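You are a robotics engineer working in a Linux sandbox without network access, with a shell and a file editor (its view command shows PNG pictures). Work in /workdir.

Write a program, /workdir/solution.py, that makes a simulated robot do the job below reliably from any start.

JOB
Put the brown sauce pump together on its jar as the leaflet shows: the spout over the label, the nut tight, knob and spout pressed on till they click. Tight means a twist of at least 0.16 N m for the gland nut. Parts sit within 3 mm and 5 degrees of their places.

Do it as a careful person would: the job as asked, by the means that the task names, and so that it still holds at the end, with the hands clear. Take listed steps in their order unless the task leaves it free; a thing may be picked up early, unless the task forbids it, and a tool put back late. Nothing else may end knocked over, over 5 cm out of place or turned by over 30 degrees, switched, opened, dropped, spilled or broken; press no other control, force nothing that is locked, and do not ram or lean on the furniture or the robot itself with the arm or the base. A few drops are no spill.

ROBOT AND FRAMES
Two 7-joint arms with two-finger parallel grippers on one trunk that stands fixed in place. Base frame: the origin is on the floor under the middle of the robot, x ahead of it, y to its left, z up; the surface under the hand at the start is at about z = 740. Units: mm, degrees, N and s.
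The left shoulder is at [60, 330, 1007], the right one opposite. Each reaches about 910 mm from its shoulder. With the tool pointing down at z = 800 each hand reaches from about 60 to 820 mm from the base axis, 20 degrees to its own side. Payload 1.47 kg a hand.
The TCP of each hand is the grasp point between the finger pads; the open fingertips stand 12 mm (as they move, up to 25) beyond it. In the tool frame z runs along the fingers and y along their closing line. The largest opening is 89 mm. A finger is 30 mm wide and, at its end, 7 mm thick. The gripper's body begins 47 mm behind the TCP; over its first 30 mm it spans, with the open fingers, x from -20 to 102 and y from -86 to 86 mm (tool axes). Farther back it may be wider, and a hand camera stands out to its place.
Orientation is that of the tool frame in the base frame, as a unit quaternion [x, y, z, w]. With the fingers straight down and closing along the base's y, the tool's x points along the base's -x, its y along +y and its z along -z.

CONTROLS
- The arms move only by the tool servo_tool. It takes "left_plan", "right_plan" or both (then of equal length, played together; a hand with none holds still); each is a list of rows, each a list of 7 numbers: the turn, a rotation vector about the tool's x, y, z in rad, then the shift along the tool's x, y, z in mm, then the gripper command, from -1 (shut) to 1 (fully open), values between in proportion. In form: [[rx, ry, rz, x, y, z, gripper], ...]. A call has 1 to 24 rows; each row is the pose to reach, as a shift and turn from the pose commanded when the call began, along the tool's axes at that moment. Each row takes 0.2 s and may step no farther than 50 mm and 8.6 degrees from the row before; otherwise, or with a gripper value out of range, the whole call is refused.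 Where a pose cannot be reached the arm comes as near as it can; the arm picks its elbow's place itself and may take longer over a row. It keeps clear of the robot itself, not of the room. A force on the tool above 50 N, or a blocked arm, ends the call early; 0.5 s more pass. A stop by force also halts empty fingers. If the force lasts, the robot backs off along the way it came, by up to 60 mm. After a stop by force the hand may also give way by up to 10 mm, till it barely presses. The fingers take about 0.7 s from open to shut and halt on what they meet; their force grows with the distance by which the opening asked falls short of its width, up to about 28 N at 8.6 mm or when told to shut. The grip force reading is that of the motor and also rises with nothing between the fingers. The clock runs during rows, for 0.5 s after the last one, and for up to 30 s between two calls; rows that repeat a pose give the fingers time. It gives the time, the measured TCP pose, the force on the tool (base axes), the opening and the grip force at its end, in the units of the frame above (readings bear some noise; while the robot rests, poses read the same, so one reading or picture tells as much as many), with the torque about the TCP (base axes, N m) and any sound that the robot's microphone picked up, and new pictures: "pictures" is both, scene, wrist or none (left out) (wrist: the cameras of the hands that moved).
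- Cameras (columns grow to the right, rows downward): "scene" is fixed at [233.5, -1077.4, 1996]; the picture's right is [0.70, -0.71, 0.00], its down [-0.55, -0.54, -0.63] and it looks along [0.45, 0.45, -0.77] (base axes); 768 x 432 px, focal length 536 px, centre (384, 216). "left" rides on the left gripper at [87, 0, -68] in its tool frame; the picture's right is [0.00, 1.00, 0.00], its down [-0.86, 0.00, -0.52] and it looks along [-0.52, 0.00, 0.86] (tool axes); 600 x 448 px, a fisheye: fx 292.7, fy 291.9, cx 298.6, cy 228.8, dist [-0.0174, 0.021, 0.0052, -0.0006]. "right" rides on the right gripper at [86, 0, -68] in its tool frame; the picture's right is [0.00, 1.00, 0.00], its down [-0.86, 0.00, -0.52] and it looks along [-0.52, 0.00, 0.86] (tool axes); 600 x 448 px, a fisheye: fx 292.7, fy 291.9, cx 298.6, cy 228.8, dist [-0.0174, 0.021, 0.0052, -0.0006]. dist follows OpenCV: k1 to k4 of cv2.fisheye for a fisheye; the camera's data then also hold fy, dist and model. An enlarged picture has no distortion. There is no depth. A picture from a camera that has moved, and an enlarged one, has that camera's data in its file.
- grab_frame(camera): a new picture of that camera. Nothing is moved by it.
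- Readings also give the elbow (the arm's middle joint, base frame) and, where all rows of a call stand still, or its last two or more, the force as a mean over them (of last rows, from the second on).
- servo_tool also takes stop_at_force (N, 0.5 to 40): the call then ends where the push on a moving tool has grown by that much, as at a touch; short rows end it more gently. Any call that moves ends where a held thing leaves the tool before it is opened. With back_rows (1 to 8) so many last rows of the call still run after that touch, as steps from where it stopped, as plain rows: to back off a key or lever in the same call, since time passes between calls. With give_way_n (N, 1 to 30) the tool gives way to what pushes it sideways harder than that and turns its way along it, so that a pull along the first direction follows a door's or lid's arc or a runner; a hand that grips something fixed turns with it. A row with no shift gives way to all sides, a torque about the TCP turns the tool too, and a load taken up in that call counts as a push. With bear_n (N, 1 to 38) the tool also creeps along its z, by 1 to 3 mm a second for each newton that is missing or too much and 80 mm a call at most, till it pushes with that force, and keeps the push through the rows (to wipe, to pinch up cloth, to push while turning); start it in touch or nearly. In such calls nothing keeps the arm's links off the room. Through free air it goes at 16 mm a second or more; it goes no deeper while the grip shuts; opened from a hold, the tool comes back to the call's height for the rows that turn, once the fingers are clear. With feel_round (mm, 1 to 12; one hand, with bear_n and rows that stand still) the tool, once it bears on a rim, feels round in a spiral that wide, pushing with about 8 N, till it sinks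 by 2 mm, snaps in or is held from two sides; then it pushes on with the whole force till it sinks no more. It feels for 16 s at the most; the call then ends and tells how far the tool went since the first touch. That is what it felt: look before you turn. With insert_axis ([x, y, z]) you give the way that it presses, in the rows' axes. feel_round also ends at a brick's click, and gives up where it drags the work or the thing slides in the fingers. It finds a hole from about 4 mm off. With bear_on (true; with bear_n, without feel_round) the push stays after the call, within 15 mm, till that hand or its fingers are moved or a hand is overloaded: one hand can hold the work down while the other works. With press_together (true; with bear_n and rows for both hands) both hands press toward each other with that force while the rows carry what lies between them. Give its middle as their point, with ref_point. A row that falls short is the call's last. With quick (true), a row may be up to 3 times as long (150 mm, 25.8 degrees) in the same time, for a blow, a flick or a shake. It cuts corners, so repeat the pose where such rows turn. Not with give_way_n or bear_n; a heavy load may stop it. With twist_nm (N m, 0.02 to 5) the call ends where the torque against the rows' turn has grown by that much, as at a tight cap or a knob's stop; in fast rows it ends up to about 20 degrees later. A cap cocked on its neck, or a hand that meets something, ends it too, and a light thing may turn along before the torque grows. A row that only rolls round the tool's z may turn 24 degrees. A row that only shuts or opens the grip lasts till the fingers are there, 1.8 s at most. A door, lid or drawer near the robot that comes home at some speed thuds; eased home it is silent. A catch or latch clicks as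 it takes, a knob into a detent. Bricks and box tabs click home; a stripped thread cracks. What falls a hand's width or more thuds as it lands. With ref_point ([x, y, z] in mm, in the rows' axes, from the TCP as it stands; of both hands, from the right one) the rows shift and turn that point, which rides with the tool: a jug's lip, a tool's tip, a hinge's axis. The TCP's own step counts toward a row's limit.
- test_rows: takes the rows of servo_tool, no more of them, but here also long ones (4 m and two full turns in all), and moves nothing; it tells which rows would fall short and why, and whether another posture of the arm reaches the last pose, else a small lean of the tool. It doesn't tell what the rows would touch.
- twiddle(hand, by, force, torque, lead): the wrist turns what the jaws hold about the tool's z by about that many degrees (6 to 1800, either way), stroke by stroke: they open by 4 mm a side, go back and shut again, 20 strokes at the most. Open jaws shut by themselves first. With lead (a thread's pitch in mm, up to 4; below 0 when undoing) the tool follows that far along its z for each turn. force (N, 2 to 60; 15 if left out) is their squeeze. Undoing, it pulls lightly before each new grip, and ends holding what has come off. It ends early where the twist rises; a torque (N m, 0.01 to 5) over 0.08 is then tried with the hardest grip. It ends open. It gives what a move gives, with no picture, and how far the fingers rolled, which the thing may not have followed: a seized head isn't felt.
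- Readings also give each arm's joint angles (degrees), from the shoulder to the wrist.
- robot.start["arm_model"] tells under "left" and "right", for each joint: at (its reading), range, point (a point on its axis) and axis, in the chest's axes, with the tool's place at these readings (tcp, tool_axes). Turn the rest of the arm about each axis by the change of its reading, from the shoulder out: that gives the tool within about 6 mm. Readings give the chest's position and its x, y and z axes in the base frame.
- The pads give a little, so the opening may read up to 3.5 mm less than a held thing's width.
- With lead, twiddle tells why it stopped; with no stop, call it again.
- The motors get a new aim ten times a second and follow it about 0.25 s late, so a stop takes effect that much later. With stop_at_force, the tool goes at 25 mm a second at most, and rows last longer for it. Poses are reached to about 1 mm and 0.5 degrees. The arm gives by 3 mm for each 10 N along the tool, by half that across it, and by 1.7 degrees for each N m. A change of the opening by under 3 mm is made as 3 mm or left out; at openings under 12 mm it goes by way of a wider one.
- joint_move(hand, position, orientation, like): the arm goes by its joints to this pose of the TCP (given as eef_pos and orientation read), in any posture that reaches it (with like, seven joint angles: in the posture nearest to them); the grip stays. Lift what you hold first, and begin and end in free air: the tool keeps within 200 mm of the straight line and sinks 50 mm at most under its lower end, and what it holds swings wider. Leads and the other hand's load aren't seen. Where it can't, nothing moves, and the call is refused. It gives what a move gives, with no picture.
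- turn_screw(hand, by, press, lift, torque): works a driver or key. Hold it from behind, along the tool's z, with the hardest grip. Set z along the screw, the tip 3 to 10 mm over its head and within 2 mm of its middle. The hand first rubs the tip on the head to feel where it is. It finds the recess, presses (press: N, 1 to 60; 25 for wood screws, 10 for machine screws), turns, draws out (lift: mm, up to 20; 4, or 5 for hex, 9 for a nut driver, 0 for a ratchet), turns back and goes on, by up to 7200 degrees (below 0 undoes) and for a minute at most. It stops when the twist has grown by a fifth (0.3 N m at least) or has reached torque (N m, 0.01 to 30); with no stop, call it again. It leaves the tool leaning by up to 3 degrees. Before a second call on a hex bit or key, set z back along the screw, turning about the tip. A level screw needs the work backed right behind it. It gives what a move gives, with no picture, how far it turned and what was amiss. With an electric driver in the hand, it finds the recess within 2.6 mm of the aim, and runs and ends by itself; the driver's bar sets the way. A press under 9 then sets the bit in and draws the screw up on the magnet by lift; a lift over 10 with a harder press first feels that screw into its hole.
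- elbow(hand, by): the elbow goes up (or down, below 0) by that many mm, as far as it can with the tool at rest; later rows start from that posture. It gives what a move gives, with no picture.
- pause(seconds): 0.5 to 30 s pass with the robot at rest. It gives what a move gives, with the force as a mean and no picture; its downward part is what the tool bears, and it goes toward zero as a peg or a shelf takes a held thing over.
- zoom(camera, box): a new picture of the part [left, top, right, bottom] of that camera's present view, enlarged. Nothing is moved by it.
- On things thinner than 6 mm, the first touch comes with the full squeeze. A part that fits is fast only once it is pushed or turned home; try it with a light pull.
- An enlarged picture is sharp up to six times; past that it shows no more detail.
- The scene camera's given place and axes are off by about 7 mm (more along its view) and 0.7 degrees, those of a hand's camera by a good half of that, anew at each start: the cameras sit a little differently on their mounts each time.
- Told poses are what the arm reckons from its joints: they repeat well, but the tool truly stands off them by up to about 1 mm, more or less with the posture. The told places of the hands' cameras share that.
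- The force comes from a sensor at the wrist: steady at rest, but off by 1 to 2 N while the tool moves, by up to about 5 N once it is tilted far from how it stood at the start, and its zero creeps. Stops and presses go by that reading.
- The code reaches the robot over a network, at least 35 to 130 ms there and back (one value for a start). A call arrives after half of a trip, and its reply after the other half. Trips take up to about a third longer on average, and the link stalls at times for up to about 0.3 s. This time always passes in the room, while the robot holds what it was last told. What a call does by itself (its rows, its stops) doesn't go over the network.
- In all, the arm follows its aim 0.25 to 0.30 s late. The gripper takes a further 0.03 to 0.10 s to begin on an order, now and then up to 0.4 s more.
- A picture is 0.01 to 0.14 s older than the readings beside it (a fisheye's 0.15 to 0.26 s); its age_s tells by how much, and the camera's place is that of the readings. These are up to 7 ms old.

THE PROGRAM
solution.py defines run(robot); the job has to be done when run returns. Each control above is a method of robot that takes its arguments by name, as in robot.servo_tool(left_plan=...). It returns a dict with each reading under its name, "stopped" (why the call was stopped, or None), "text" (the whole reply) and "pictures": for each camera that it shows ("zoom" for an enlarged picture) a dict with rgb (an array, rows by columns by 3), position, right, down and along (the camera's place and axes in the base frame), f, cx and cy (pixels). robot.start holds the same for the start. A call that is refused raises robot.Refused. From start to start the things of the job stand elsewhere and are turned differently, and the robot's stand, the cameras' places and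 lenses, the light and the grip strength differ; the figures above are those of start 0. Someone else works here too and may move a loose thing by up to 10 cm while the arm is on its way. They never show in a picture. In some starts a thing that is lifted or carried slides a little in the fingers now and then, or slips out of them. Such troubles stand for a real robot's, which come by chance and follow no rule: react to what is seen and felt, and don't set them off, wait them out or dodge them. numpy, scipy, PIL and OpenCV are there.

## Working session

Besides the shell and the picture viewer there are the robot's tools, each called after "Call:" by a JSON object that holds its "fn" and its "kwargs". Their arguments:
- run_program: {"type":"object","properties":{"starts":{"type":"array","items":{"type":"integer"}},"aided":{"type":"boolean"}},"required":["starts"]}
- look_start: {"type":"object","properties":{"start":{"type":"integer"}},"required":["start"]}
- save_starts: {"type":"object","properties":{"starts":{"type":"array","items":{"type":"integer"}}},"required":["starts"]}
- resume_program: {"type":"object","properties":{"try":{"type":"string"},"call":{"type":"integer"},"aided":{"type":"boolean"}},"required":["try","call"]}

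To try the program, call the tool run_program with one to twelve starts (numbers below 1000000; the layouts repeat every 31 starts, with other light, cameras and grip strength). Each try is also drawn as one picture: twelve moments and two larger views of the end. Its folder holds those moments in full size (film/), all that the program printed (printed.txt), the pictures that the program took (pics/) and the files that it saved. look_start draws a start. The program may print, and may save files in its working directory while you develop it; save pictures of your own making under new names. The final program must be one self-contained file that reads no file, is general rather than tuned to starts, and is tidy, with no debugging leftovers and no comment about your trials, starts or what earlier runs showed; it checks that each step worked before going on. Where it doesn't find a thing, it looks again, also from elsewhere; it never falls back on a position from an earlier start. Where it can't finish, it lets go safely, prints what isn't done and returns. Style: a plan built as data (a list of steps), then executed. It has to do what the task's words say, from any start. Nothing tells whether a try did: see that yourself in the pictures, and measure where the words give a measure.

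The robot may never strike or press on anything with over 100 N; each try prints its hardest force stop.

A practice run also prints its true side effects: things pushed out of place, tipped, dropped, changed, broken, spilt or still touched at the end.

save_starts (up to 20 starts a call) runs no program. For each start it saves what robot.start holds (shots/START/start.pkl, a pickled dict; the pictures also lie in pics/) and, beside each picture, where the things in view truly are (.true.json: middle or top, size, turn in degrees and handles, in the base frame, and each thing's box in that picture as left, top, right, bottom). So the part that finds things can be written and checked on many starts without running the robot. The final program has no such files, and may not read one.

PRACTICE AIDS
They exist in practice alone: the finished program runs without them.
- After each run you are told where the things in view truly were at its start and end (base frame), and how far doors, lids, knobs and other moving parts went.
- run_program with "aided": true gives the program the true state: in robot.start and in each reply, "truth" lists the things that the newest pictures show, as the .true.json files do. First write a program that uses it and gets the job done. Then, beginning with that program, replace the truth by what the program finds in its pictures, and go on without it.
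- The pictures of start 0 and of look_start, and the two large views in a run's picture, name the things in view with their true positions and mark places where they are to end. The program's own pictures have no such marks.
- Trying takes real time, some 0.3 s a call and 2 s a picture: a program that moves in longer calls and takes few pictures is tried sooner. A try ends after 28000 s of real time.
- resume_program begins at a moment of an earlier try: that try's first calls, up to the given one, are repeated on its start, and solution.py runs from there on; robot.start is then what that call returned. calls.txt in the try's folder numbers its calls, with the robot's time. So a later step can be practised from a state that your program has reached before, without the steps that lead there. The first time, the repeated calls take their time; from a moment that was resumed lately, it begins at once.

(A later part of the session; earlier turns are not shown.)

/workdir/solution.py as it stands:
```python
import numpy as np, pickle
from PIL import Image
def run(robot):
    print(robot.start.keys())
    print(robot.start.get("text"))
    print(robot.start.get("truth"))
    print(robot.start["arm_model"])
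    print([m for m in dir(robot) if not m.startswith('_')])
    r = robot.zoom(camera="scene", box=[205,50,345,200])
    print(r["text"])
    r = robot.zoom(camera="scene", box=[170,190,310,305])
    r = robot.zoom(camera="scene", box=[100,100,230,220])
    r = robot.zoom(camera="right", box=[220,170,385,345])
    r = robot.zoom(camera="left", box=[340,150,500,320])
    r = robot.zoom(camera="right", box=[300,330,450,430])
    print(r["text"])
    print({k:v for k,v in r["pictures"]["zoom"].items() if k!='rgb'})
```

View /workdir/runs/002_start0/film.png

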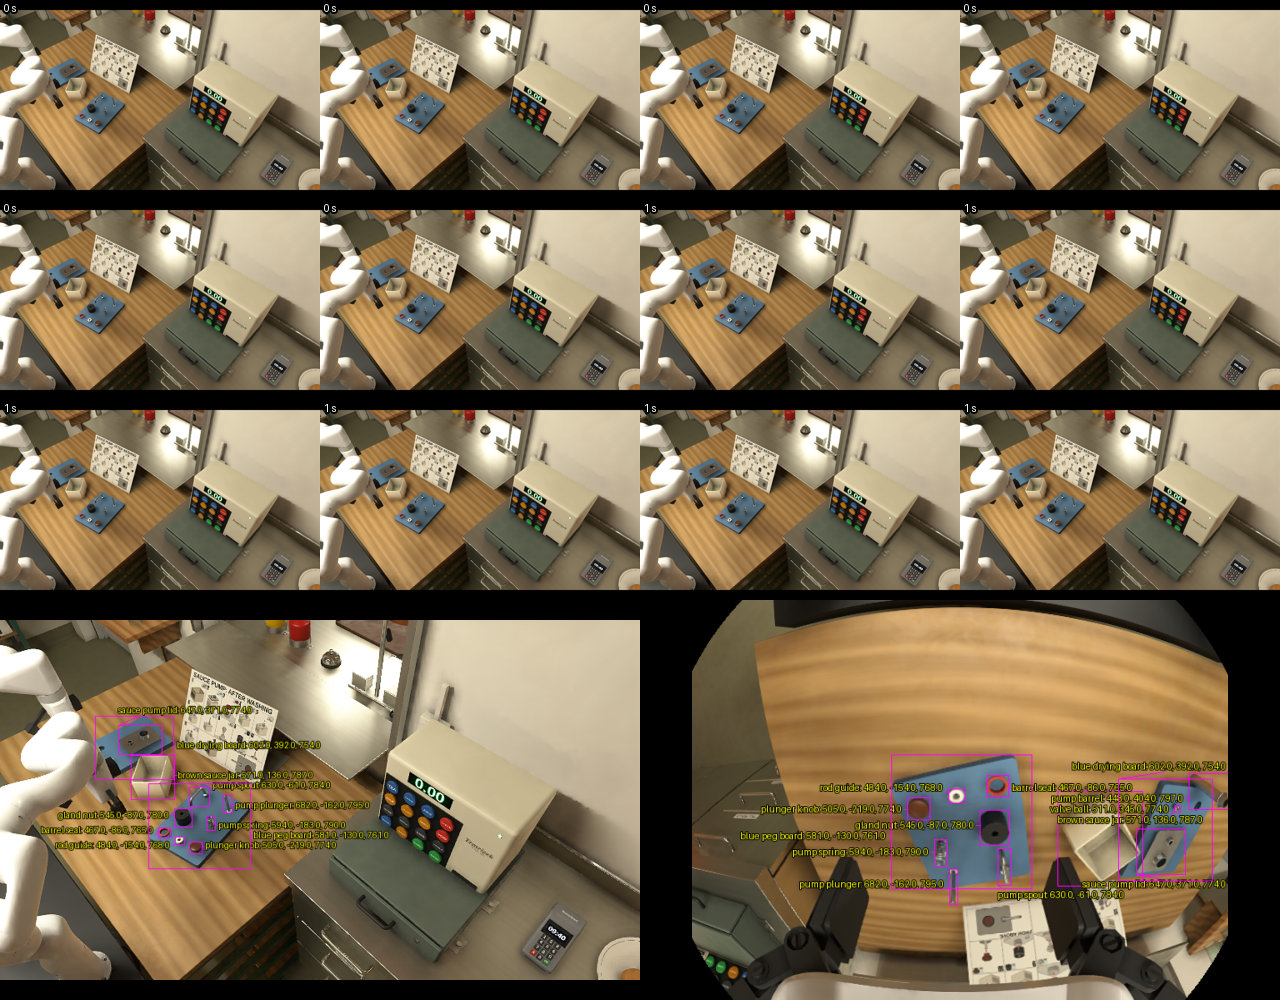

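View /workdir/runs/002_start0/pics/001_zoom.png

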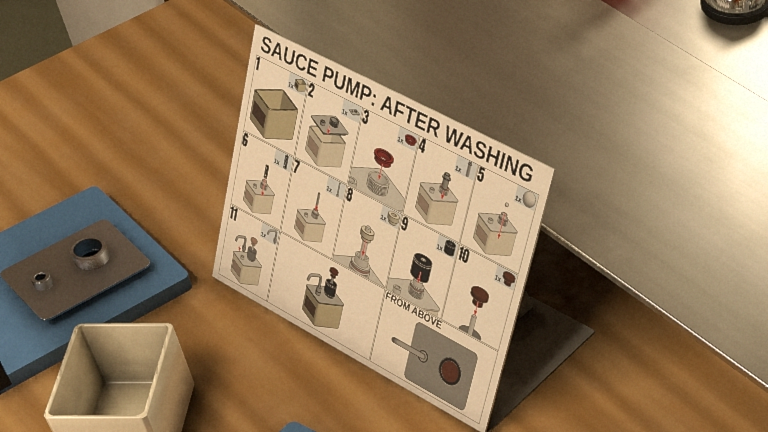

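View /workdir/runs/002_start0/pics/004_zoom.png

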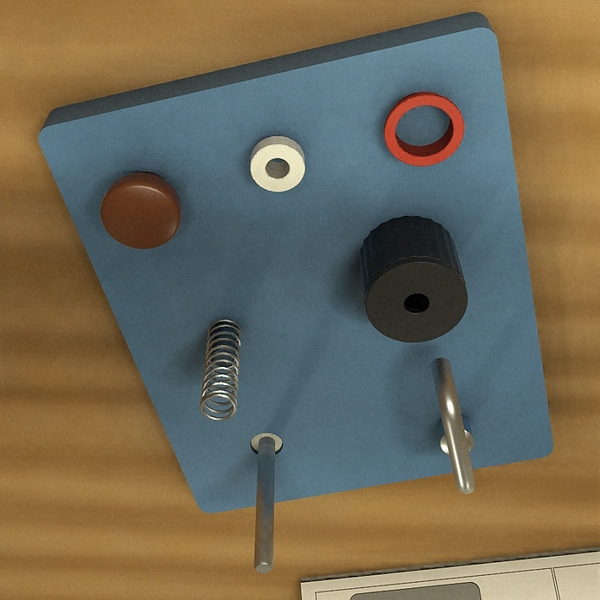

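View /workdir/runs/002_start0/pics/005_zoom.png

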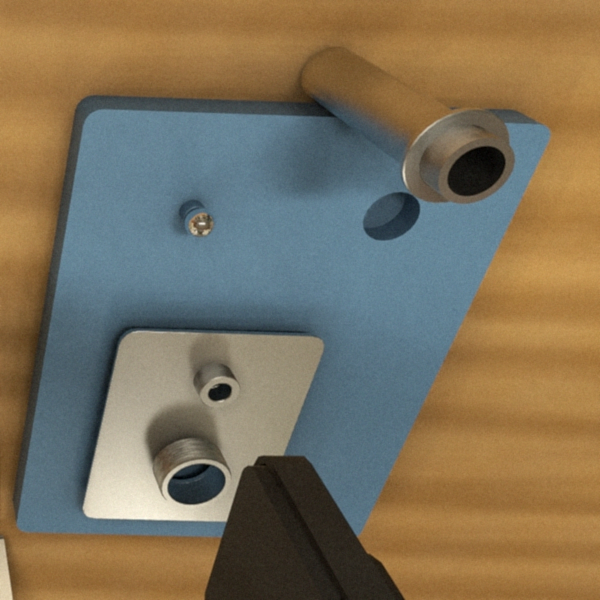

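```bash
cd /workdir; cat > survey.py <<'EOF'
import json, pickle, numpy as np, glob
from PIL import Image
for s in range(20):
    things={}
    for c in ['scene','left','right']:
        for t in json.load(open(f'shots/{s}/pics/000_{c}.true.json'))['things']:
            things[t['name']]=t
    st=pickle.load(open(f'shots/{s}/start.pkl','rb'))
    print('---',s, st['left_eef_pos'], st['right_eef_pos'], st['chest position'], st['pictures']['scene']['position'])
    for n,t in things.items():
        print('  ',n,t['centre'],t['size'],t['yaw'],t['tilt'],t['foot_top_z'])
EOF
python3 survey.py | head -150
python3 - <<'EOF'
from PIL import Image
for k in range(2):
    im=Image.new('RGB',(768*2,432*5))
    for i in range(10):
        im.paste(Image.open(f'/workdir/shots/{k*10+i}/pics/000_scene.png'),((i%2)*768,(i//2)*432))
    im.save(f'/workdir/pics/scenes{k}.png')
EOF
```

```text
--- 0 [419.0, 197.0, 1056.6] [361.0, -151.9, 1083.1] [0.1, -0.2, 1006.9] [  233.5 -1077.4  1996. ]
   brown sauce jar [571.0, 136.0, 787.0] [105.0, 135.0, 95.0] 135.0 0 [740.0, 835.0]
   sauce pump lid [647.0, 371.0, 774.0] [109.0, 139.0, 28.0] -92.0 0 [760.0, 788.0]
   barrel seal [467.0, -86.0, 765.0] [37.0, 37.0, 11.0] -76.0 0 [760.0, 771.0]
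   pump barrel [448.0, 404.0, 797.0] [37.0, 37.0, 115.0] 165.0 0 [740.0, 855.0]
   valve ball [511.0, 345.0, 774.0] [14.0, 14.0, 14.0] -92.0 0 [767.0, 781.0]
   pump spring [594.0, -183.0, 790.0] [18.0, 18.0, 60.0] -76.0 0 [760.0, 820.0]
   pump plunger [682.0, -162.0, 795.0] [18.0, 18.0, 99.0] -76.0 0 [746.0, 845.0]
   rod guide [484.0, -154.0, 768.0] [26.0, 26.0, 16.0] -76.0 0 [760.0, 776.0]
   gland nut [545.0, -87.0, 780.0] [50.0, 50.0, 40.0] -76.0 0 [760.0, 800.0]
   plunger knob [505.0, -219.0, 774.0] [38.0, 38.0, 28.0] -76.0 0 [760.0, 788.0]
   pump spout [630.0, -61.0, 784.0] [19.0, 82.0, 78.0] -76.0 9 [739.0, 829.0]
   blue peg board [581.0, -130.0, 761.0] [220.0, 280.0, 42.0] -76.0 0 [740.0, 782.0]
   blue drying board [602.0, 392.0, 754.0] [220.0, 280.0, 28.0] -92.0 0 [740.0, 768.0]
--- 1 [311.8, 641.1, 1029.9] [380.7, -90.9, 1092.5] [-0.1, 0.0, 1006.9] [  94.6 1154.9 1987. ]
   brown sauce jar [544.0, 160.0, 787.0] [105.0, 135.0, 95.0] 84.0 0 [740.0, 835.0]
   sauce pump lid [609.0, 362.0, 774.0] [109.0, 139.0, 28.0] -114.0 0 [760.0, 788.0]
   barrel seal [487.0, -17.0, 765.0] [37.0, 37.0, 11.0] -81.0 0 [760.0, 771.0]
   pump barrel [442.0, 483.0, 797.0] [37.0, 37.0, 115.0] 52.0 0 [740.0, 855.0]
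   valve ball [473.0, 389.0, 774.0] [14.0, 14.0, 14.0] -114.0 0 [767.0, 781.0]
   pump spring [605.0, -124.0, 790.0] [18.0, 18.0, 60.0] -81.0 0 [760.0, 820.0]
   pump plunger [694.0, -110.0, 795.0] [18.0, 18.0, 99.0] -81.0 0 [746.0, 845.0]
   rod guide [498.0, -86.0, 768.0] [26.0, 26.0, 16.0] -81.0 0 [760.0, 776.0]
   gland nut [564.0, -24.0, 780.0] [50.0, 50.0, 40.0] -81.0 0 [760.0, 800.0]
   plunger knob [514.0, -152.0, 774.0] [38.0, 38.0, 28.0] -81.0 0 [760.0, 788.0]
   pump spout [651.0, -5.0, 784.0] [19.0, 82.0, 78.0] -81.0 9 [739.0, 829.0]
   blue peg board [597.0, -70.0, 761.0] [220.0, 280.0, 42.0] -81.0 0 [740.0, 782.0]
--- 2 [433.8, 159.5, 1027.7] [412.6, -208.8, 1021.5] [-0.1, -0.1, 1007.2] [ 440.5  734.6 1892.4]
   brown sauce jar [648.0, 131.0, 787.0] [105.0, 135.0, 95.0] 171.0 0 [740.0, 835.0]
   sauce pump lid [674.0, 333.0, 774.0] [109.0, 139.0, 28.0] -91.0 0 [760.0, 788.0]
   barrel seal [521.0, -121.0, 765.0] [37.0, 37.0, 11.0] -87.0 0 [760.0, 771.0]
   pump barrel [502.0, 480.0, 797.0] [37.0, 37.0, 115.0] 62.0 0 [740.0, 855.0]
   valve ball [538.0, 306.0, 774.0] [14.0, 14.0, 14.0] -91.0 0 [767.0, 781.0]
   pump spring [628.0, -241.0, 790.0] [18.0, 18.0, 60.0] -87.0 0 [760.0, 820.0]
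   pump plunger [718.0, -236.0, 795.0] [18.0, 18.0, 99.0] -87.0 0 [746.0, 845.0]
   rod guide [525.0, -191.0, 768.0] [26.0, 26.0, 16.0] -87.0 0 [760.0, 776.0]
   gland nut [597.0, -137.0, 780.0] [50.0, 50.0, 40.0] -87.0 0 [760.0, 800.0]
   plunger knob [534.0, -259.0, 774.0] [38.0, 38.0, 28.0] -87.0 0 [760.0, 788.0]
   pump spout [685.0, -127.0, 784.0] [19.0, 82.0, 78.0] -87.0 9 [739.0, 829.0]
   blue peg board [625.0, -186.0, 761.0] [220.0, 280.0, 42.0] -87.0 0 [740.0, 782.0]
   blue drying board [629.0, 354.0, 754.0] [220.0, 280.0, 28.0] -91.0 0 [740.0, 768.0]
--- 3 [370.4, 127.6, 1109.1] [437.2, -151.8, 1027.7] [-0.1, 0.1, 1006.7] [   35.6 -1122.4  2341.7]
   brown sauce jar [671.0, 82.0, 787.0] [105.0, 135.0, 95.0] -102.0 0 [740.0, 835.0]
   sauce pump lid [705.0, 330.0, 774.0] [109.0, 139.0, 28.0] -90.0 0 [760.0, 788.0]
   barrel seal [516.0, -92.0, 765.0] [37.0, 37.0, 11.0] -93.0 0 [760.0, 771.0]
   pump barrel [467.0, 352.0, 797.0] [37.0, 37.0, 115.0] -116.0 0 [740.0, 855.0]
   valve ball [570.0, 300.0, 774.0] [14.0, 14.0, 14.0] -90.0 0 [767.0, 781.0]
   pump spring [610.0, -221.0, 790.0] [18.0, 18.0, 60.0] -93.0 0 [760.0, 820.0]
   pump plunger [700.0, -225.0, 795.0] [18.0, 18.0, 99.0] -93.0 0 [746.0, 845.0]
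   rod guide [513.0, -162.0, 768.0] [26.0, 26.0, 16.0] -93.0 0 [760.0, 776.0]
   gland nut [590.0, -115.0, 780.0] [50.0, 50.0, 40.0] -93.0 0 [760.0, 800.0]
   plunger knob [515.0, -230.0, 774.0] [38.0, 38.0, 28.0] -93.0 0 [760.0, 788.0]
   pump spout [679.0, -114.0, 784.0] [19.0, 82.0, 78.0] -93.0 9 [739.0, 829.0]
   blue peg board [613.0, -166.0, 761.0] [220.0, 280.0, 42.0] -93.0 0 [740.0, 782.0]
--- 4 [444.6, 128.1, 1029.4] [442.8, -249.8, 1015.1] [-0.0, 0.1, 1007.1] [  -51.3 -1207.9  1802.2]
   brown sauce jar [682.0, -28.0, 787.0] [105.0, 135.0, 95.0] 95.0 0 [740.0, 835.0]
   sauce pump lid [705.0, 230.0, 774.0] [109.0, 139.0, 28.0] -90.0 0 [760.0, 788.0]
   barrel seal [520.0, -154.0, 765.0] [37.0, 37.0, 11.0] -88.0 0 [760.0, 771.0]
   pump barrel [376.0, 303.0, 797.0] [37.0, 37.0, 115.0] 0.0 0 [740.0, 855.0]
   valve ball [570.0, 200.0, 774.0] [14.0, 14.0, 14.0] -90.0 0 [767.0, 781.0]
   pump spring [625.0, -275.0, 790.0] [18.0, 18.0, 60.0] -88.0 0 [760.0, 820.0]
   pump plunger [715.0, -271.0, 795.0] [18.0, 18.0, 99.0] -88.0 0 [746.0, 845.0]
   rod guide [523.0, -224.0, 768.0] [26.0, 26.0, 16.0] -88.0 0 [760.0, 776.0]
   gland nut [596.0, -171.0, 780.0] [50.0, 50.0, 40.0] -88.0 0 [760.0, 800.0]
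   plunger knob [531.0, -291.0, 774.0] [38.0, 38.0, 28.0] -88.0 0 [760.0, 788.0]
   pump spout [684.0, -162.0, 784.0] [19.0, 82.0, 78.0] -88.0 9 [739.0, 829.0]
   blue peg board [623.0, -220.0, 761.0] [220.0, 280.0, 42.0] -88.0 0 [740.0, 782.0]
   blue drying board [660.0, 250.0, 754.0] [220.0, 280.0, 28.0] -90.0 0 [740.0, 768.0]
--- 5 [444.3, 128.7, 1054.4] [399.5, -233.8, 1085.3] [0.1, 0.1, 1006.9] [  251.3 -1372.   1819.9]
   brown sauce jar [649.0, -72.0, 787.0] [105.0, 135.0, 95.0] 88.0 0 [740.0, 835.0]
   sauce pump lid [717.0, 170.0, 774.0] [109.0, 139.0, 28.0] -71.0 0 [760.0, 788.0]
   barrel seal [564.0, -215.0, 765.0] [37.0, 37.0, 11.0] -84.0 0 [760.0, 771.0]
   pump barrel [502.0, 249.0, 797.0] [37.0, 37.0, 115.0] -52.0 0 [740.0, 855.0]
   valve ball [598.0, 99.0, 774.0] [14.0, 14.0, 14.0] -71.0 0 [767.0, 781.0]
   pump spring [677.0, -328.0, 790.0] [18.0, 18.0, 60.0] -84.0 0 [760.0, 820.0]
   pump plunger [766.0, -319.0, 795.0] [18.0, 18.0, 99.0] -84.0 0 [746.0, 845.0]
   rod guide [571.0, -285.0, 768.0] [26.0, 26.0, 16.0] -84.0 0 [760.0, 776.0]
   gland nut [641.0, -227.0, 780.0] [50.0, 50.0, 40.0] -84.0 0 [760.0, 800.0]
   plunger knob [584.0, -352.0, 774.0] [38.0, 38.0, 28.0] -84.0 0 [760.0, 788.0]
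   pump spout [728.0, -212.0, 784.0] [19.0, 82.0, 78.0] -84.0 9 [739.0, 829.0]
   blue drying board [668.0, 175.0, 754.0] [220.0, 280.0, 28.0] -71.0 0 [740.0, 768.0]
   blue peg board [671.0, -274.0, 761.0] [220.0, 280.0, 42.0] -84.0 0 [740.0, 782.0]
--- 6 [418.0, 198.9, 1079.0] [418.4, -198.5, 1060.0] [0.1, 0.0, 1007.0] [ 240.8  828.6 1534.9]
   brown sauce jar [554.0, 128.0, 787.0] [105.0, 135.0, 95.0] 5.0 0 [740.0, 835.0]
   sauce pump lid [622.0, 316.0, 774.0] [109.0, 139.0, 28.0] -97.0 0 [760.0, 788.0]
   barrel seal [486.0, -43.0, 765.0] [37.0, 37.0, 11.0] -90.0 0 [760.0, 771.0]
   pump barrel [382.0, 401.0, 797.0] [37.0, 37.0, 115.0] 178.0 0 [740.0, 855.0]
   valve ball [484.0, 302.0, 774.0] [14.0, 14.0, 14.0] -97.0 0 [767.0, 781.0]
   pump spring [586.0, -168.0, 790.0] [18.0, 18.0, 60.0] -90.0 0 [760.0, 820.0]
   pump plunger [676.0, -169.0, 795.0] [18.0, 18.0, 99.0] -90.0 0 [746.0, 845.0]
   rod guide [486.0, -113.0, 768.0] [26.0, 26.0, 16.0] -90.0 0 [760.0, 776.0]
   gland nut [561.0, -63.0, 780.0] [50.0, 50.0, 40.0] -90.0 0 [760.0, 800.0]
   plunger knob [491.0, -181.0, 774.0] [38.0, 38.0, 28.0] -90.0 0 [760.0, 788.0]
   pump spout [650.0, -59.0, 784.0] [19.0, 82.0, 78.0] -90.0 9 [739.0, 829.0]
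   blue peg board [586.0, -113.0, 761.0] [220.0, 280.0, 42.0] -90.0 0 [740.0, 782.0]
   blue drying board [579.0, 341.0, 754.0] [220.0, 280.0, 28.0] -97.0 0 [740.0, 768.0]
--- 7 [425.2, 182.9, 1014.8] [370.0, -128.5, 1099.7] [0.0, -0.1, 1007.0] [   95.9 -1114.   1881.1]
   brown sauce jar [678.0, 175.0, 787.0] [105.0, 135.0, 95.0] 158.0 0 [740.0, 835.0]
   sauce pump lid [705.0, 380.0, 774.0] [109.0, 139.0, 28.0] -90.0 0 [760.0, 788.0]
   barrel seal [528.0, -26.0, 765.0] [37.0, 37.0, 11.0] -91.0 0 [760.0, 771.0]
   pump barrel [534.0, 564.0, 797.0] [37.0, 37.0, 115.0] 41.0 0 [740.0, 855.0]
   valve ball [570.0, 350.0, 774.0] [14.0, 14.0, 14.0] -90.0 0 [767.0, 781.0]
   pump spring [626.0, -153.0, 790.0] [18.0, 18.0, 60.0] -91.0 0 [760.0, 820.0]
   pump plunger [716.0, -155.0, 795.0] [18.0, 18.0, 99.0] -91.0 0 [746.0, 845.0]
   rod guide [527.0, -96.0, 768.0] [26.0, 26.0, 16.0] -91.0 0 [760.0, 776.0]
   gland nut [603.0, -48.0, 780.0] [50.0, 50.0, 40.0] -91.0 0 [760.0, 800.0]
   plunger knob [531.0, -164.0, 774.0] [38.0, 38.0, 28.0] -91.0 0 [760.0, 788.0]
   pump spout [691.0, -44.0, 784.0] [19.0, 82.0, 78.0] -91.0 9 [739.0, 829.0]
   blue drying board [660.0, 400.0, 754.0] [220.0, 280.0, 28.0] -90.0 0 [740.0, 768.0]
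   blue peg board [627.0, -98.0, 761.0] [220.0, 280.0, 42.0] -91.0 0 [740.0, 782.0]
--- 8 [422.6, 190.0, 1040.7] [430.5, -169.8, 1013.3] [-0.0, -0.1, 1007.0] [ -201.9 -1337.9  1258.2]
   brown sauce jar [590.0, 61.0, 787.0] [105.0, 135.0, 95.0] -50.0 0 [740.0, 835.0]
   sauce pump lid [655.0, 330.0, 774.0] [109.0, 139.0, 28.0] -90.0 0 [760.0, 788.0]
   barrel seal [458.0, -134.0, 765.0] [37.0, 37.0, 11.0] -78.0 0 [760.0, 771.0]
   pump barrel [397.0, 284.0, 797.0] [37.0, 37.0, 115.0] -147.0 0 [740.0, 855.0]
   valve ball [520.0, 300.0, 774.0] [14.0, 14.0, 14.0] -90.0 0 [767.0, 781.0]
   pump spring [581.0, -236.0, 790.0] [18.0, 18.0, 60.0] -78.0 0 [760.0, 820.0]
   pump plunger [669.0, -218.0, 795.0] [18.0, 18.0, 99.0] -78.0 0 [746.0, 845.0]
   rod guide [472.0, -202.0, 768.0] [26.0, 26.0, 16.0] -78.0 0 [760.0, 776.0]
   gland nut [535.0, -138.0, 780.0] [50.0, 50.0, 40.0] -78.0 0 [760.0, 800.0]
   plunger knob [490.0, -268.0, 774.0] [38.0, 38.0, 28.0] -78.0 0 [760.0, 788.0]
   pump spout [621.0, -116.0, 784.0] [19.0, 82.0, 78.0] -78.0 9 [739.0, 829.0]
   blue peg board [570.0, -182.0, 761.0] [220.0, 280.0, 42.0] -78.0 0 [740.0, 782.0]
   blue drying board [610.0, 350.0, 754.0] [220.0, 280.0, 28.0] -90.0 0 [740.0, 768.0]
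--- 9 [489.1, 82.3, 1084.3] [384.7, -257.0, 1105.6] [0.1, 0.0, 1007.0] [   64.6 -1295.3  2302. ]
   brown sauce jar [714.0, 0.0, 787.0] [105.0, 135.0, 95.0] -177.0 0 [740.0, 835.0]
   sauce pump lid [755.0, 230.0, 774.0] [109.0, 139.0, 28.0] -90.0 0 [760.0, 788.0]
   barrel seal [567.0, -189.0, 765.0] [37.0, 37.0, 11.0] -91.0 0 [760.0, 771.0]
   pump barrel [551.0, 347.0, 797.0] [37.0, 37.0, 115.0] -118.0 0 [740.0, 855.0]
   valve ball [620.0, 200.0, 774.0] [14.0, 14.0, 14.0] -90.0 0 [767.0, 781.0]
   pump spring [665.0, -316.0, 790.0] [18.0, 18.0, 60.0] -91.0 0 [760.0, 820.0]
   pump plunger [755.0, -317.0, 795.0] [18.0, 18.0, 99.0] -91.0 0 [746.0, 845.0]
   rod guide [566.0, -259.0, 768.0] [26.0, 26.0, 16.0] -91.0 0 [760.0, 776.0]
   gland nut [642.0, -210.0, 780.0] [50.0, 50.0, 40.0] -91.0 0 [760.0, 800.0]
   plunger knob [570.0, -327.0, 774.0] [38.0, 38.0, 28.0] -91.0 0 [760.0, 788.0]
   pump spout [731.0, -207.0, 784.0] [19.0, 82.0, 78.0] -91.0 9 [739.0, 829.0]
   blue drying board [710.0, 250.0, 754.0] [220.0, 280.0, 28.0] -90.0 0 [740.0, 768.0]
--- 10 [345.6, 183.7, 1105.2] [363.3, -145.9, 1084.2] [0.1, -0.1, 1007.0] [  30.7  421.4 2301.8]
   brown sauce jar [710.0, 105.0, 787.0] [105.0, 135.0, 95.0] 32.0 0 [740.0, 835.0]
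   sauce pump lid [755.0, 330.0, 774.0] [109.0, 139.0, 28.0] -90.0 0 [760.0, 788.0]
   barrel seal [597.0, -64.0, 765.0] [37.0, 37.0, 11.0] -103.0 0 [760.0, 771.0]
   pump barrel [435.0, 282.0, 797.0] [37.0, 37.0, 115.0] 167.0 0 [740.0, 855.0]
   valve ball [620.0, 300.0, 774.0] [14.0, 14.0, 14.0] -90.0 0 [767.0, 781.0]
   pump spring [667.0, -208.0, 790.0] [18.0, 18.0, 60.0] -103.0 0 [760.0, 820.0]
   pump plunger [754.0, -229.0, 795.0] [18.0, 18.0, 99.0] -103.0 0 [746.0, 845.0]
   rod guide [581.0, -132.0, 768.0] [26.0, 26.0, 16.0] -103.0 0 [760.0, 776.0]
   gland nut [666.0, -100.0, 780.0] [50.0, 50.0, 40.0] -103.0 0 [760.0, 800.0]
   plunger knob [571.0, -200.0, 774.0] [38.0, 38.0, 28.0] -103.0 0 [760.0, 788.0]
   pump spout [753.0, -115.0, 784.0] [19.0, 82.0, 78.0] -103.0 9 [739.0, 829.0]
--- 11 [373.2, 119.2, 1083.8] [419.1, -266.4, 1114.2] [0.0, -0.1, 1007.2] [   85.2 -1259.2  1846.8]
```

View /workdir/pics/scenes0.png

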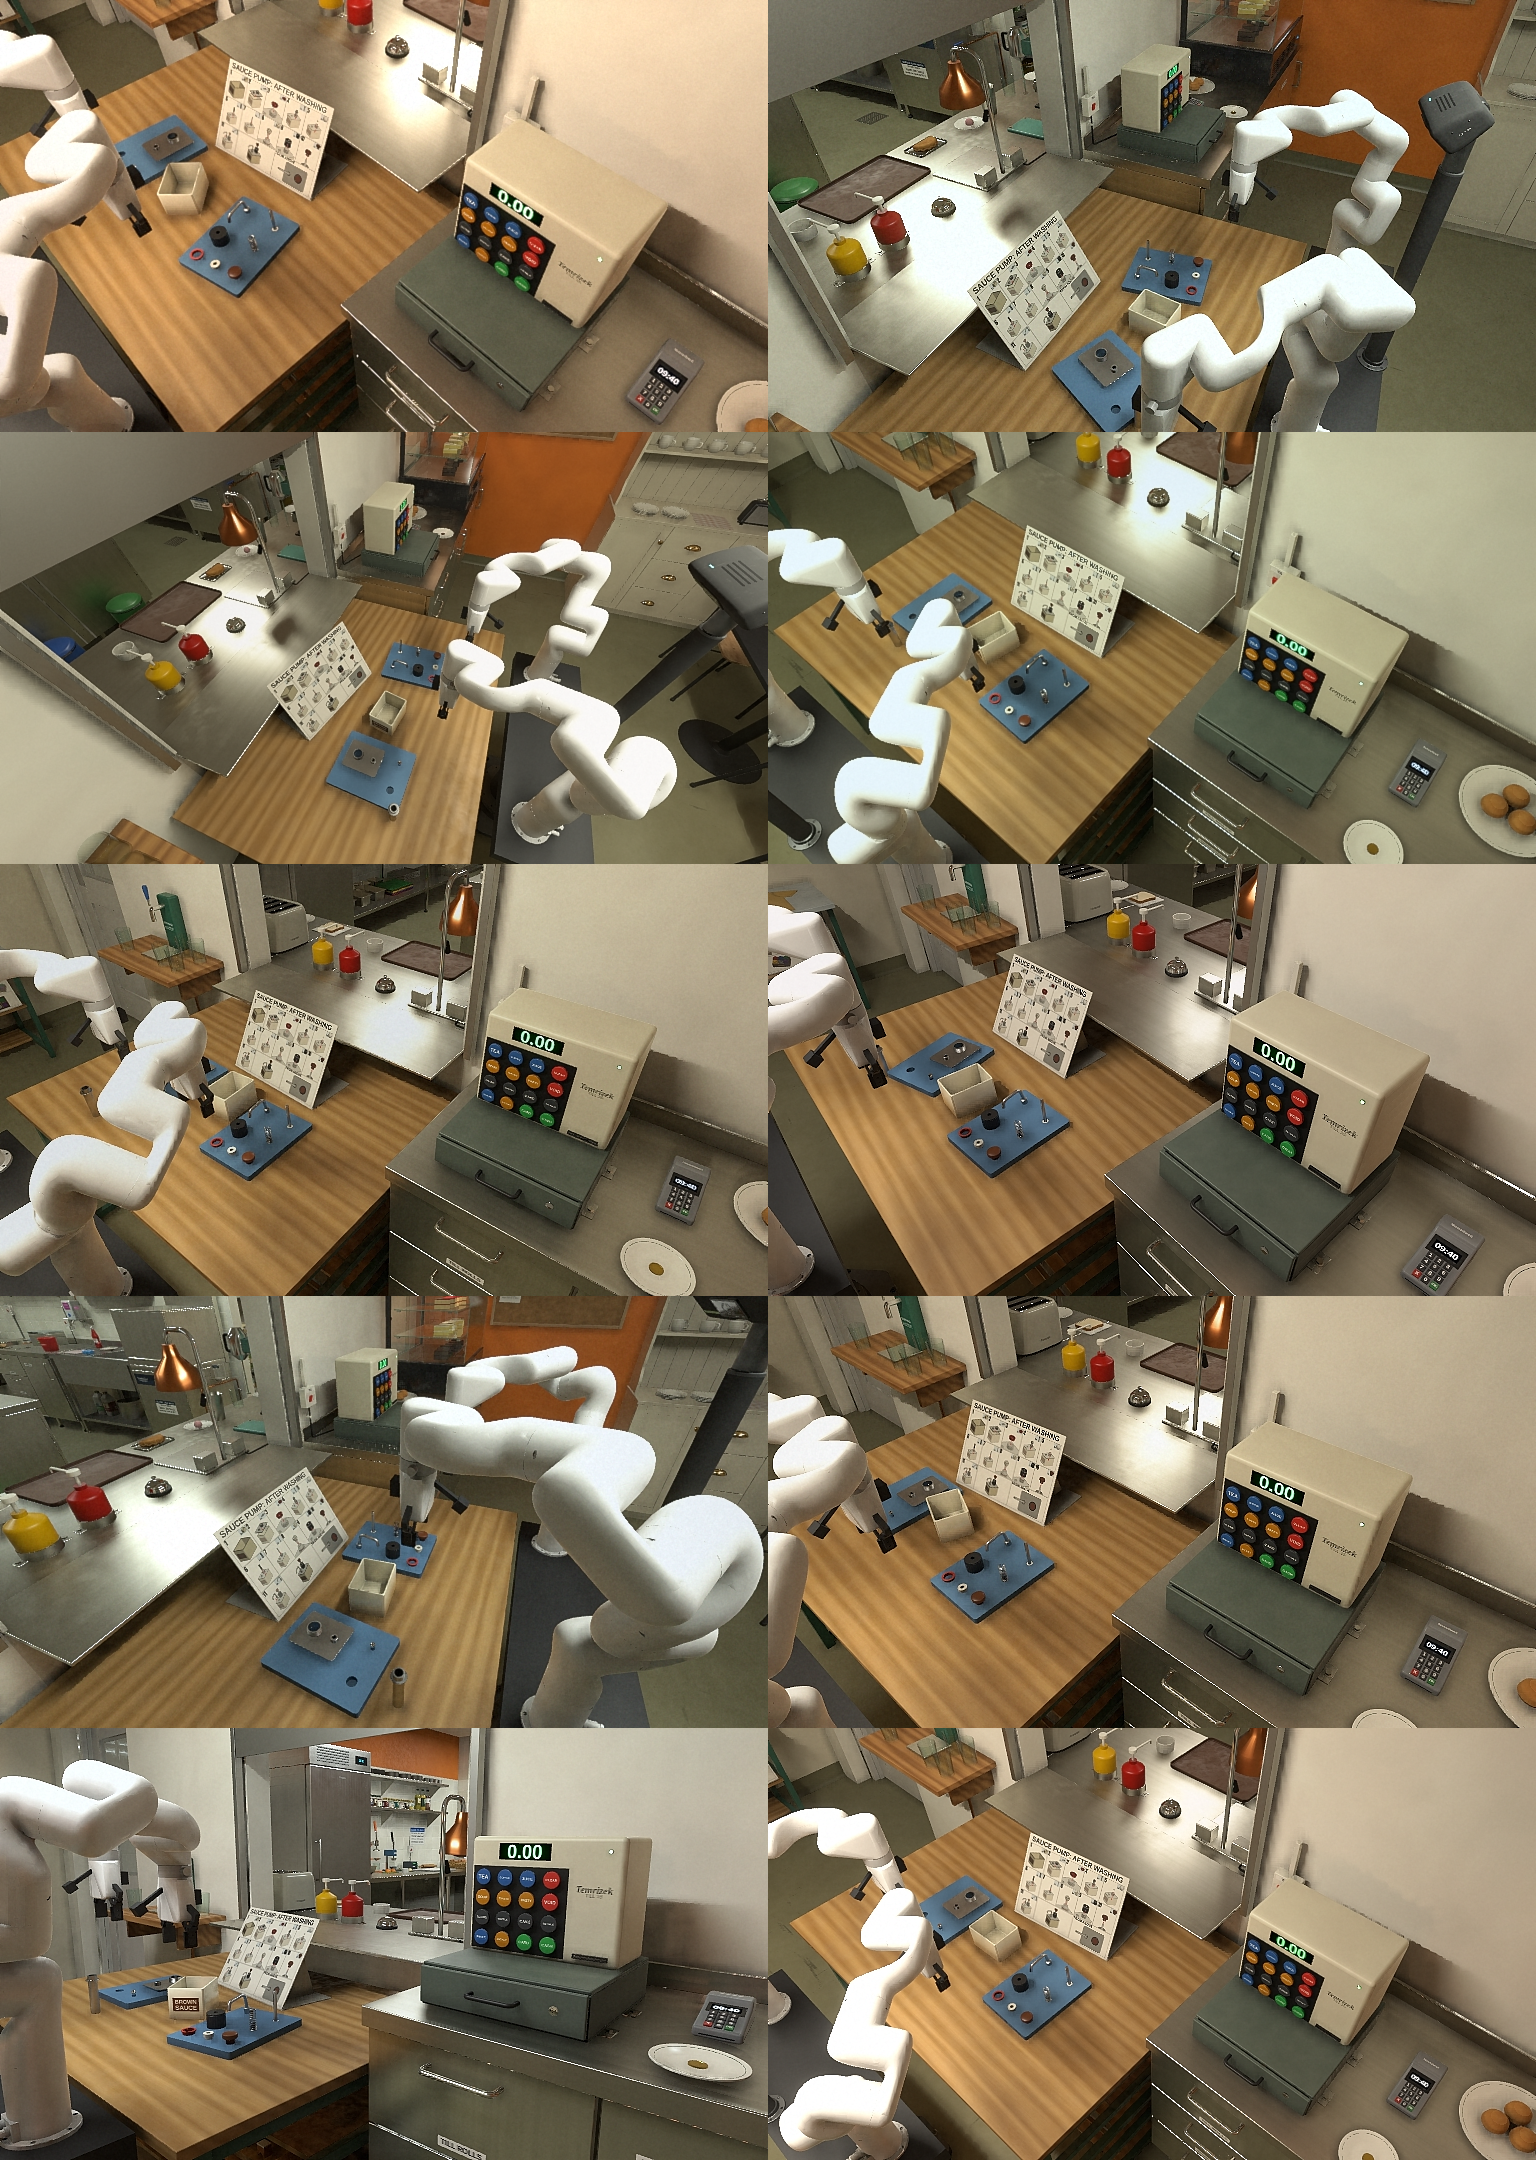

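```bash
cd /workdir; cat > survey.py <<'EOF'
import json, pickle, numpy as np, glob
rel={}
for s in range(20):
    T={}
    for c in ['scene','left','right']:
        for t in json.load(open(f'shots/{s}/pics/000_{c}.true.json'))['things']:
            T[t['name']]=t
    st=pickle.load(open(f'shots/{s}/start.pkl','rb'))
    f=lambda n: (('%4d %4d %4d'%(T[n]['centre'][0],T[n]['centre'][1],T[n]['yaw'])) if n in T else ' '*14)
    print('%2d'%s,'jar',f('brown sauce jar'),'|lid',f('sauce pump lid'),'|bar',f('pump barrel'),T['pump barrel']['foot_top_z'],'|peg',f('blue peg board'),'|dry',f('blue drying board'), np.round(st['left_eef_pos']), np.round(st['right_eef_pos']))
    for b,ns in (('blue peg board',['barrel seal','pump spring','pump plunger','rod guide','gland nut','plunger knob','pump spout']),('blue drying board',['sauce pump lid','valve ball'])):
        if b not in T: continue
        a=np.radians(T[b]['yaw']); R=np.array([[np.cos(a),np.sin(a)],[-np.sin(a),np.cos(a)]])
        for n in ns:
            if n in T: rel.setdefault(n,[]).append(list(R@(np.array(T[n]['centre'][:2])-T[b]['centre'][:2]))+[T[n]['yaw']-T[b]['yaw']])
for n,v in rel.items():
    v=np.array(v); print(n, v.mean(0).round(1), v.std(0).round(1))
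EOF
python3 survey.py
```

```text
 0 jar  571  136  135 |lid  647  371  -92 |bar  448  404  165 [740.0, 855.0] |peg  581 -130  -76 |dry  602  392  -92 [ 419.  197. 1057.] [ 361. -152. 1083.]
 1 jar  544  160   84 |lid  609  362 -114 |bar  442  483   52 [740.0, 855.0] |peg  597  -70  -81 |dry                [ 312.  641. 1030.] [ 381.  -91. 1092.]
 2 jar  648  131  171 |lid  674  333  -91 |bar  502  480   62 [740.0, 855.0] |peg  625 -186  -87 |dry  629  354  -91 [ 434.  160. 1028.] [ 413. -209. 1022.]
 3 jar  671   82 -102 |lid  705  330  -90 |bar  467  352 -116 [740.0, 855.0] |peg  613 -166  -93 |dry                [ 370.  128. 1109.] [ 437. -152. 1028.]
 4 jar  682  -28   95 |lid  705  230  -90 |bar  376  303    0 [740.0, 855.0] |peg  623 -220  -88 |dry  660  250  -90 [ 445.  128. 1029.] [ 443. -250. 1015.]
 5 jar  649  -72   88 |lid  717  170  -71 |bar  502  249  -52 [740.0, 855.0] |peg  671 -274  -84 |dry  668  175  -71 [ 444.  129. 1054.] [ 400. -234. 1085.]
 6 jar  554  128    5 |lid  622  316  -97 |bar  382  401  178 [740.0, 855.0] |peg  586 -113  -90 |dry  579  341  -97 [ 418.  199. 1079.] [ 418. -198. 1060.]
 7 jar  678  175  158 |lid  705  380  -90 |bar  534  564   41 [740.0, 855.0] |peg  627  -98  -91 |dry  660  400  -90 [ 425.  183. 1015.] [ 370. -128. 1100.]
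 8 jar  590   61  -50 |lid  655  330  -90 |bar  397  284 -147 [740.0, 855.0] |peg  570 -182  -78 |dry  610  350  -90 [ 423.  190. 1041.] [ 430. -170. 1013.]
 9 jar  714    0 -177 |lid  755  230  -90 |bar  551  347 -118 [740.0, 855.0] |peg                |dry  710  250  -90 [ 489.   82. 1084.] [ 385. -257. 1106.]
10 jar  710  105   32 |lid  755  330  -90 |bar  435  282  167 [740.0, 855.0] |peg                |dry                [ 346.  184. 1105.] [ 363. -146. 1084.]
11 jar  645   53   -1 |lid  651  274  -90 |bar  394  366  112 [740.0, 855.0] |peg  582 -191  -84 |dry  607  294  -90 [ 373.  119. 1084.] [ 419. -266. 1114.]
12 jar  647  128   58 |lid  705  380  -90 |bar  503  364  -16 [740.0, 855.0] |peg  614 -115  -92 |dry  660  400  -90 [ 430.  168. 1025.] [ 376. -110. 1115.]
13 jar  588   58  -77 |lid  652  337  -90 |bar  450  416  -85 [740.0, 855.0] |peg  592 -188  -82 |dry                [ 369.  132. 1111.] [ 404. -225. 1070.]
14 jar  606  210 -149 |lid  655  430  -90 |bar  396  417  114 [740.0, 855.0] |peg  563  -46 -107 |dry                [ 360.  292. 1106.] [ 376. -110. 1084.]
15 jar  678   33    9 |lid  720  316  -75 |bar  540  416   77 [740.0, 855.0] |peg  689 -220  -91 |dry                [ 370.  128. 1092.] [ 415. -206. 1024.]
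16 jar  596  142   10 |lid  655  380  -90 |bar  381  375 -153 [740.0, 855.0] |peg  578  -96  -88 |dry  610  400  -90 [ 446.  254. 1041.] [ 429. -174. 1056.]
17 jar  610  170 -144 |lid  705  380  -90 |bar  386  379  121 [740.0, 855.0] |peg  659 -123  -91 |dry                [ 420.  196. 1079.] [ 426. -183. 1068.]
18 jar  627  107 -127 |lid  655  330  -90 |bar  379  320   43 [740.0, 855.0] |peg  577 -136  -88 |dry  610  350  -90 [ 412.  212. 1025.] [ 377. -108. 1109.]
19 jar  644   70  -62 |lid  755  280  -90 |bar  529  262 -119 [740.0, 855.0] |peg  674 -207  -86 |dry                [ 461.  655. 1060.] [ 411. -213. 1071.]
barrel seal [ -69.9 -100.2    0. ] [0.5 0.4 0. ]
pump spring [55.  -0.1  0. ] [0.3 0.4 0. ]
pump plunger [55.1 90.   0. ] [0.6 0.3 0. ]
rod guide [   0.2 -100.1    0. ] [0.5 0.2 0. ]
gland nut [-50.  -25.1   0. ] [0.3 0.3 0. ]
plunger knob [ 68.2 -95.1   0. ] [0.5 0.5 0. ]
pump spout [-55.1  63.4   0. ] [0.7 0.5 0. ]
sauce pump lid [20. 45.  0.] [0.3 0.4 0. ]
valve ball [ 49.8 -90.1   0. ] [0.4 0.5 0. ]
```

```bash
cd /workdir; mkdir -p dev; cat > dev/lib0.py <<'EOF'
import numpy as np, cv2, pickle, time
from scipy.spatial.transform import Rotation as Rot
def down(yaw=0.0, pitch=0.0, roll=0.0):
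    """tool pointing down; yaw about base z; pitch>0 tips the fingers forward (away from the camera)"""
    return Rot.from_euler('z', yaw, degrees=True).as_matrix() @ Rot.from_euler('y', -pitch, degrees=True).as_matrix() @ Rot.from_euler('x', roll, degrees=True).as_matrix() @ np.diag([-1.,1,-1])
class Arm:
    def __init__(s, robot, name):
        s.robot=robot; s.name=name; s.last=robot.start
        s.p=np.array(robot.start[name+'_eef_pos'],float); s.R=Rot.from_quat(robot.start[name+'_orientation']).as_matrix()
        w=robot.start[name+'_grip_width']; s.g=1.0 if w>85 else (-1 if robot.start[name+'_grip_force']>10 else w/44.5-1)
    def meas(s):
        return np.array(s.last[s.name+'_eef_pos'],float), Rot.from_quat(s.last[s.name+'_orientation']).as_matrix()
    def sync(s):
        s.p,s.R=s.meas()
    def rows(s, poses, **kw):
        rows=[]
        for p,R,g in poses:
            rows.append([*map(float,Rot.from_matrix(s.R.T@R).as_rotvec()), *map(float,s.R.T@(p-s.p)), float(g)])
        r=s.robot.servo_tool(**{s.name+'_plan':rows}, **kw)
        s.last=r; s.p,s.R,s.g=poses[-1]
        if r['stopped']: s.sync()
        return r
    def move(s, p=None, R=None, g=None, step=45., turn=8., hold=0, **kw):
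        p=s.p if p is None else np.array(p,float); R=s.R if R is None else R; g=s.g if g is None else g
        rv=Rot.from_matrix(s.R.T@R).as_rotvec()
        n=int(max(1,np.ceil(np.linalg.norm(p-s.p)/step),np.ceil(np.degrees(np.linalg.norm(rv))/turn)))
        poses=[(s.p+(p-s.p)*i/n, s.R@Rot.from_rotvec(rv*i/n).as_matrix(), g) for i in range(1,n+1)]+[(p,R,g)]*hold
        while poses:
            r=s.rows(poses[:24],**kw); poses=poses[24:]
            if r['stopped']: break
        return r
    def opening(s,w,hold=0):
        return s.move(g=float(np.clip(w/44.5-1,-1,1)),hold=hold)
    def show(s,tag=''):
        r=s.last; n=s.name
        p,R=s.meas()
        print(tag, 'pos',np.round(p,1),'err',np.round(p-s.p,1),'aerr',np.round(np.degrees(Rot.from_matrix(R@s.R.T).as_rotvec()),1),'F',r[n+'_force'],'T',r[n+'_wrist_torque'],'w',r[n+'_grip_width'],'gf',r[n+'_grip_force'],'stop',r['stopped'], 'j',r[n+'_joint angles'])
    def look(s, target, R, dist):
        along=R@np.array([-0.517,0,0.856]); cam=np.array(target,float)-along*dist
        return s.move(cam-R@np.array([86.5,0,-68]),R)
def truth(r):
    return {t['name']:t for t in r.get('truth',[])}
def project(pic,P):
    d=np.atleast_2d(P)-pic['position']; x=d@pic['right']; y=d@pic['down']; z=d@pic['along']
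    if pic.get('model')=='fisheye':
        r=np.hypot(x,y)+1e-9; t=np.arctan2(r,z); k=pic['dist']; td=t*(1+k[0]*t**2+k[1]*t**4+k[2]*t**6+k[3]*t**8)
        return np.stack([pic['cx']+pic['f']*td*x/r, pic['cy']+pic['fy']*td*y/r],-1)
    return np.stack([pic['cx']+pic['f']*x/z, pic['cy']+pic['f']*y/z],-1)
def zoom_at(robot, cam, P, half):
    pic=robot.grab_frame(camera=cam)['pictures'][cam]
    u,v=project(pic,P)[0]
    return robot.zoom(camera=cam, box=[int(u-half),int(v-half),int(u+half),int(v+half)])
EOF
python3 - <<'EOF'
import json,numpy as np
c=json.load(open('/workdir/runs/002_start0/pics/001_zoom.json'));print(c)
def ray(u,v): return np.array(c['along'])+np.array(c['right'])*(u-c['cx'])/c['f']+np.array(c['down'])*(v-c['cy'])/c['f']
for u,v in((213,277),(485,432)):
    d=ray(u,v);print(np.array(c['position'])+d*(745-c['position'][2])/d[2])
for u,v in((256,25),(554,170)):
    d=ray(u,v)
    for z in (900,950,1000): print(np.array(c['position'])+d*(z-c['position'][2])/d[2])
EOF
```

```text
{'position': [233.5, -1077.4, 1996.0], 'right': [0.7019, -0.7123, 0.0], 'down': [-0.5505, -0.5425, -0.6345], 'along': [0.4519, 0.4453, -0.7729], 'f': 1543.5, 'cx': 697.9, 'cy': 478.1, 'age_s': 0.042}
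[782.88046535 263.35671705 745.        ]
[ 849.96015121 -148.622961    745.        ]
[1004.25152101  433.06028039  900.        ]
[969.08949906 364.15242088 950.        ]
[ 933.92747712  295.24456138 1000.        ]
[1075.28002047  -25.91866664  900.        ]
[1036.87764727  -73.88770557  950.        ]
[ 998.47527407 -121.8567445  1000.        ]
```

```bash
cd /workdir; cat > dev/e1.py <<'EOF'
def run(robot):
    L=Arm(robot,'left'); Rr=Arm(robot,'right')
    T=truth(robot.start)
    Rr.move([400,-330,1083]); Rr.show()
    L.look([880,65,880], down(9,33), 330); L.show()
    pic=robot.grab_frame(camera='left')['pictures']['left']
    for box in ([110,90,300,230],[300,90,490,230],[110,200,300,340],[300,200,490,340],[205,90,395,230],[205,200,395,340]):
        robot.zoom(camera='left',box=box)
    L.move([419,197,1056],down(0))
    for n,h in (('sauce pump lid',70),('pump barrel',60),('valve ball',40)):
        c=T[n]['centre']
        L.look(c,down(0,15),260); L.show(n)
        zoom_at(robot,'left',c,h+20)
    L.move([419,297,1056],down(0))
    for n,h in (('barrel seal',40),('pump spring',50),('pump plunger',70),('rod guide',40),('gland nut',50),('plunger knob',40),('pump spout',70)):
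        c=T[n]['centre']
        Rr.look(c,down(0,15),260); Rr.show(n)
        zoom_at(robot,'right',c,h)
EOF
cat dev/lib0.py dev/e1.py > solution.py
```

```text
(no output)
```

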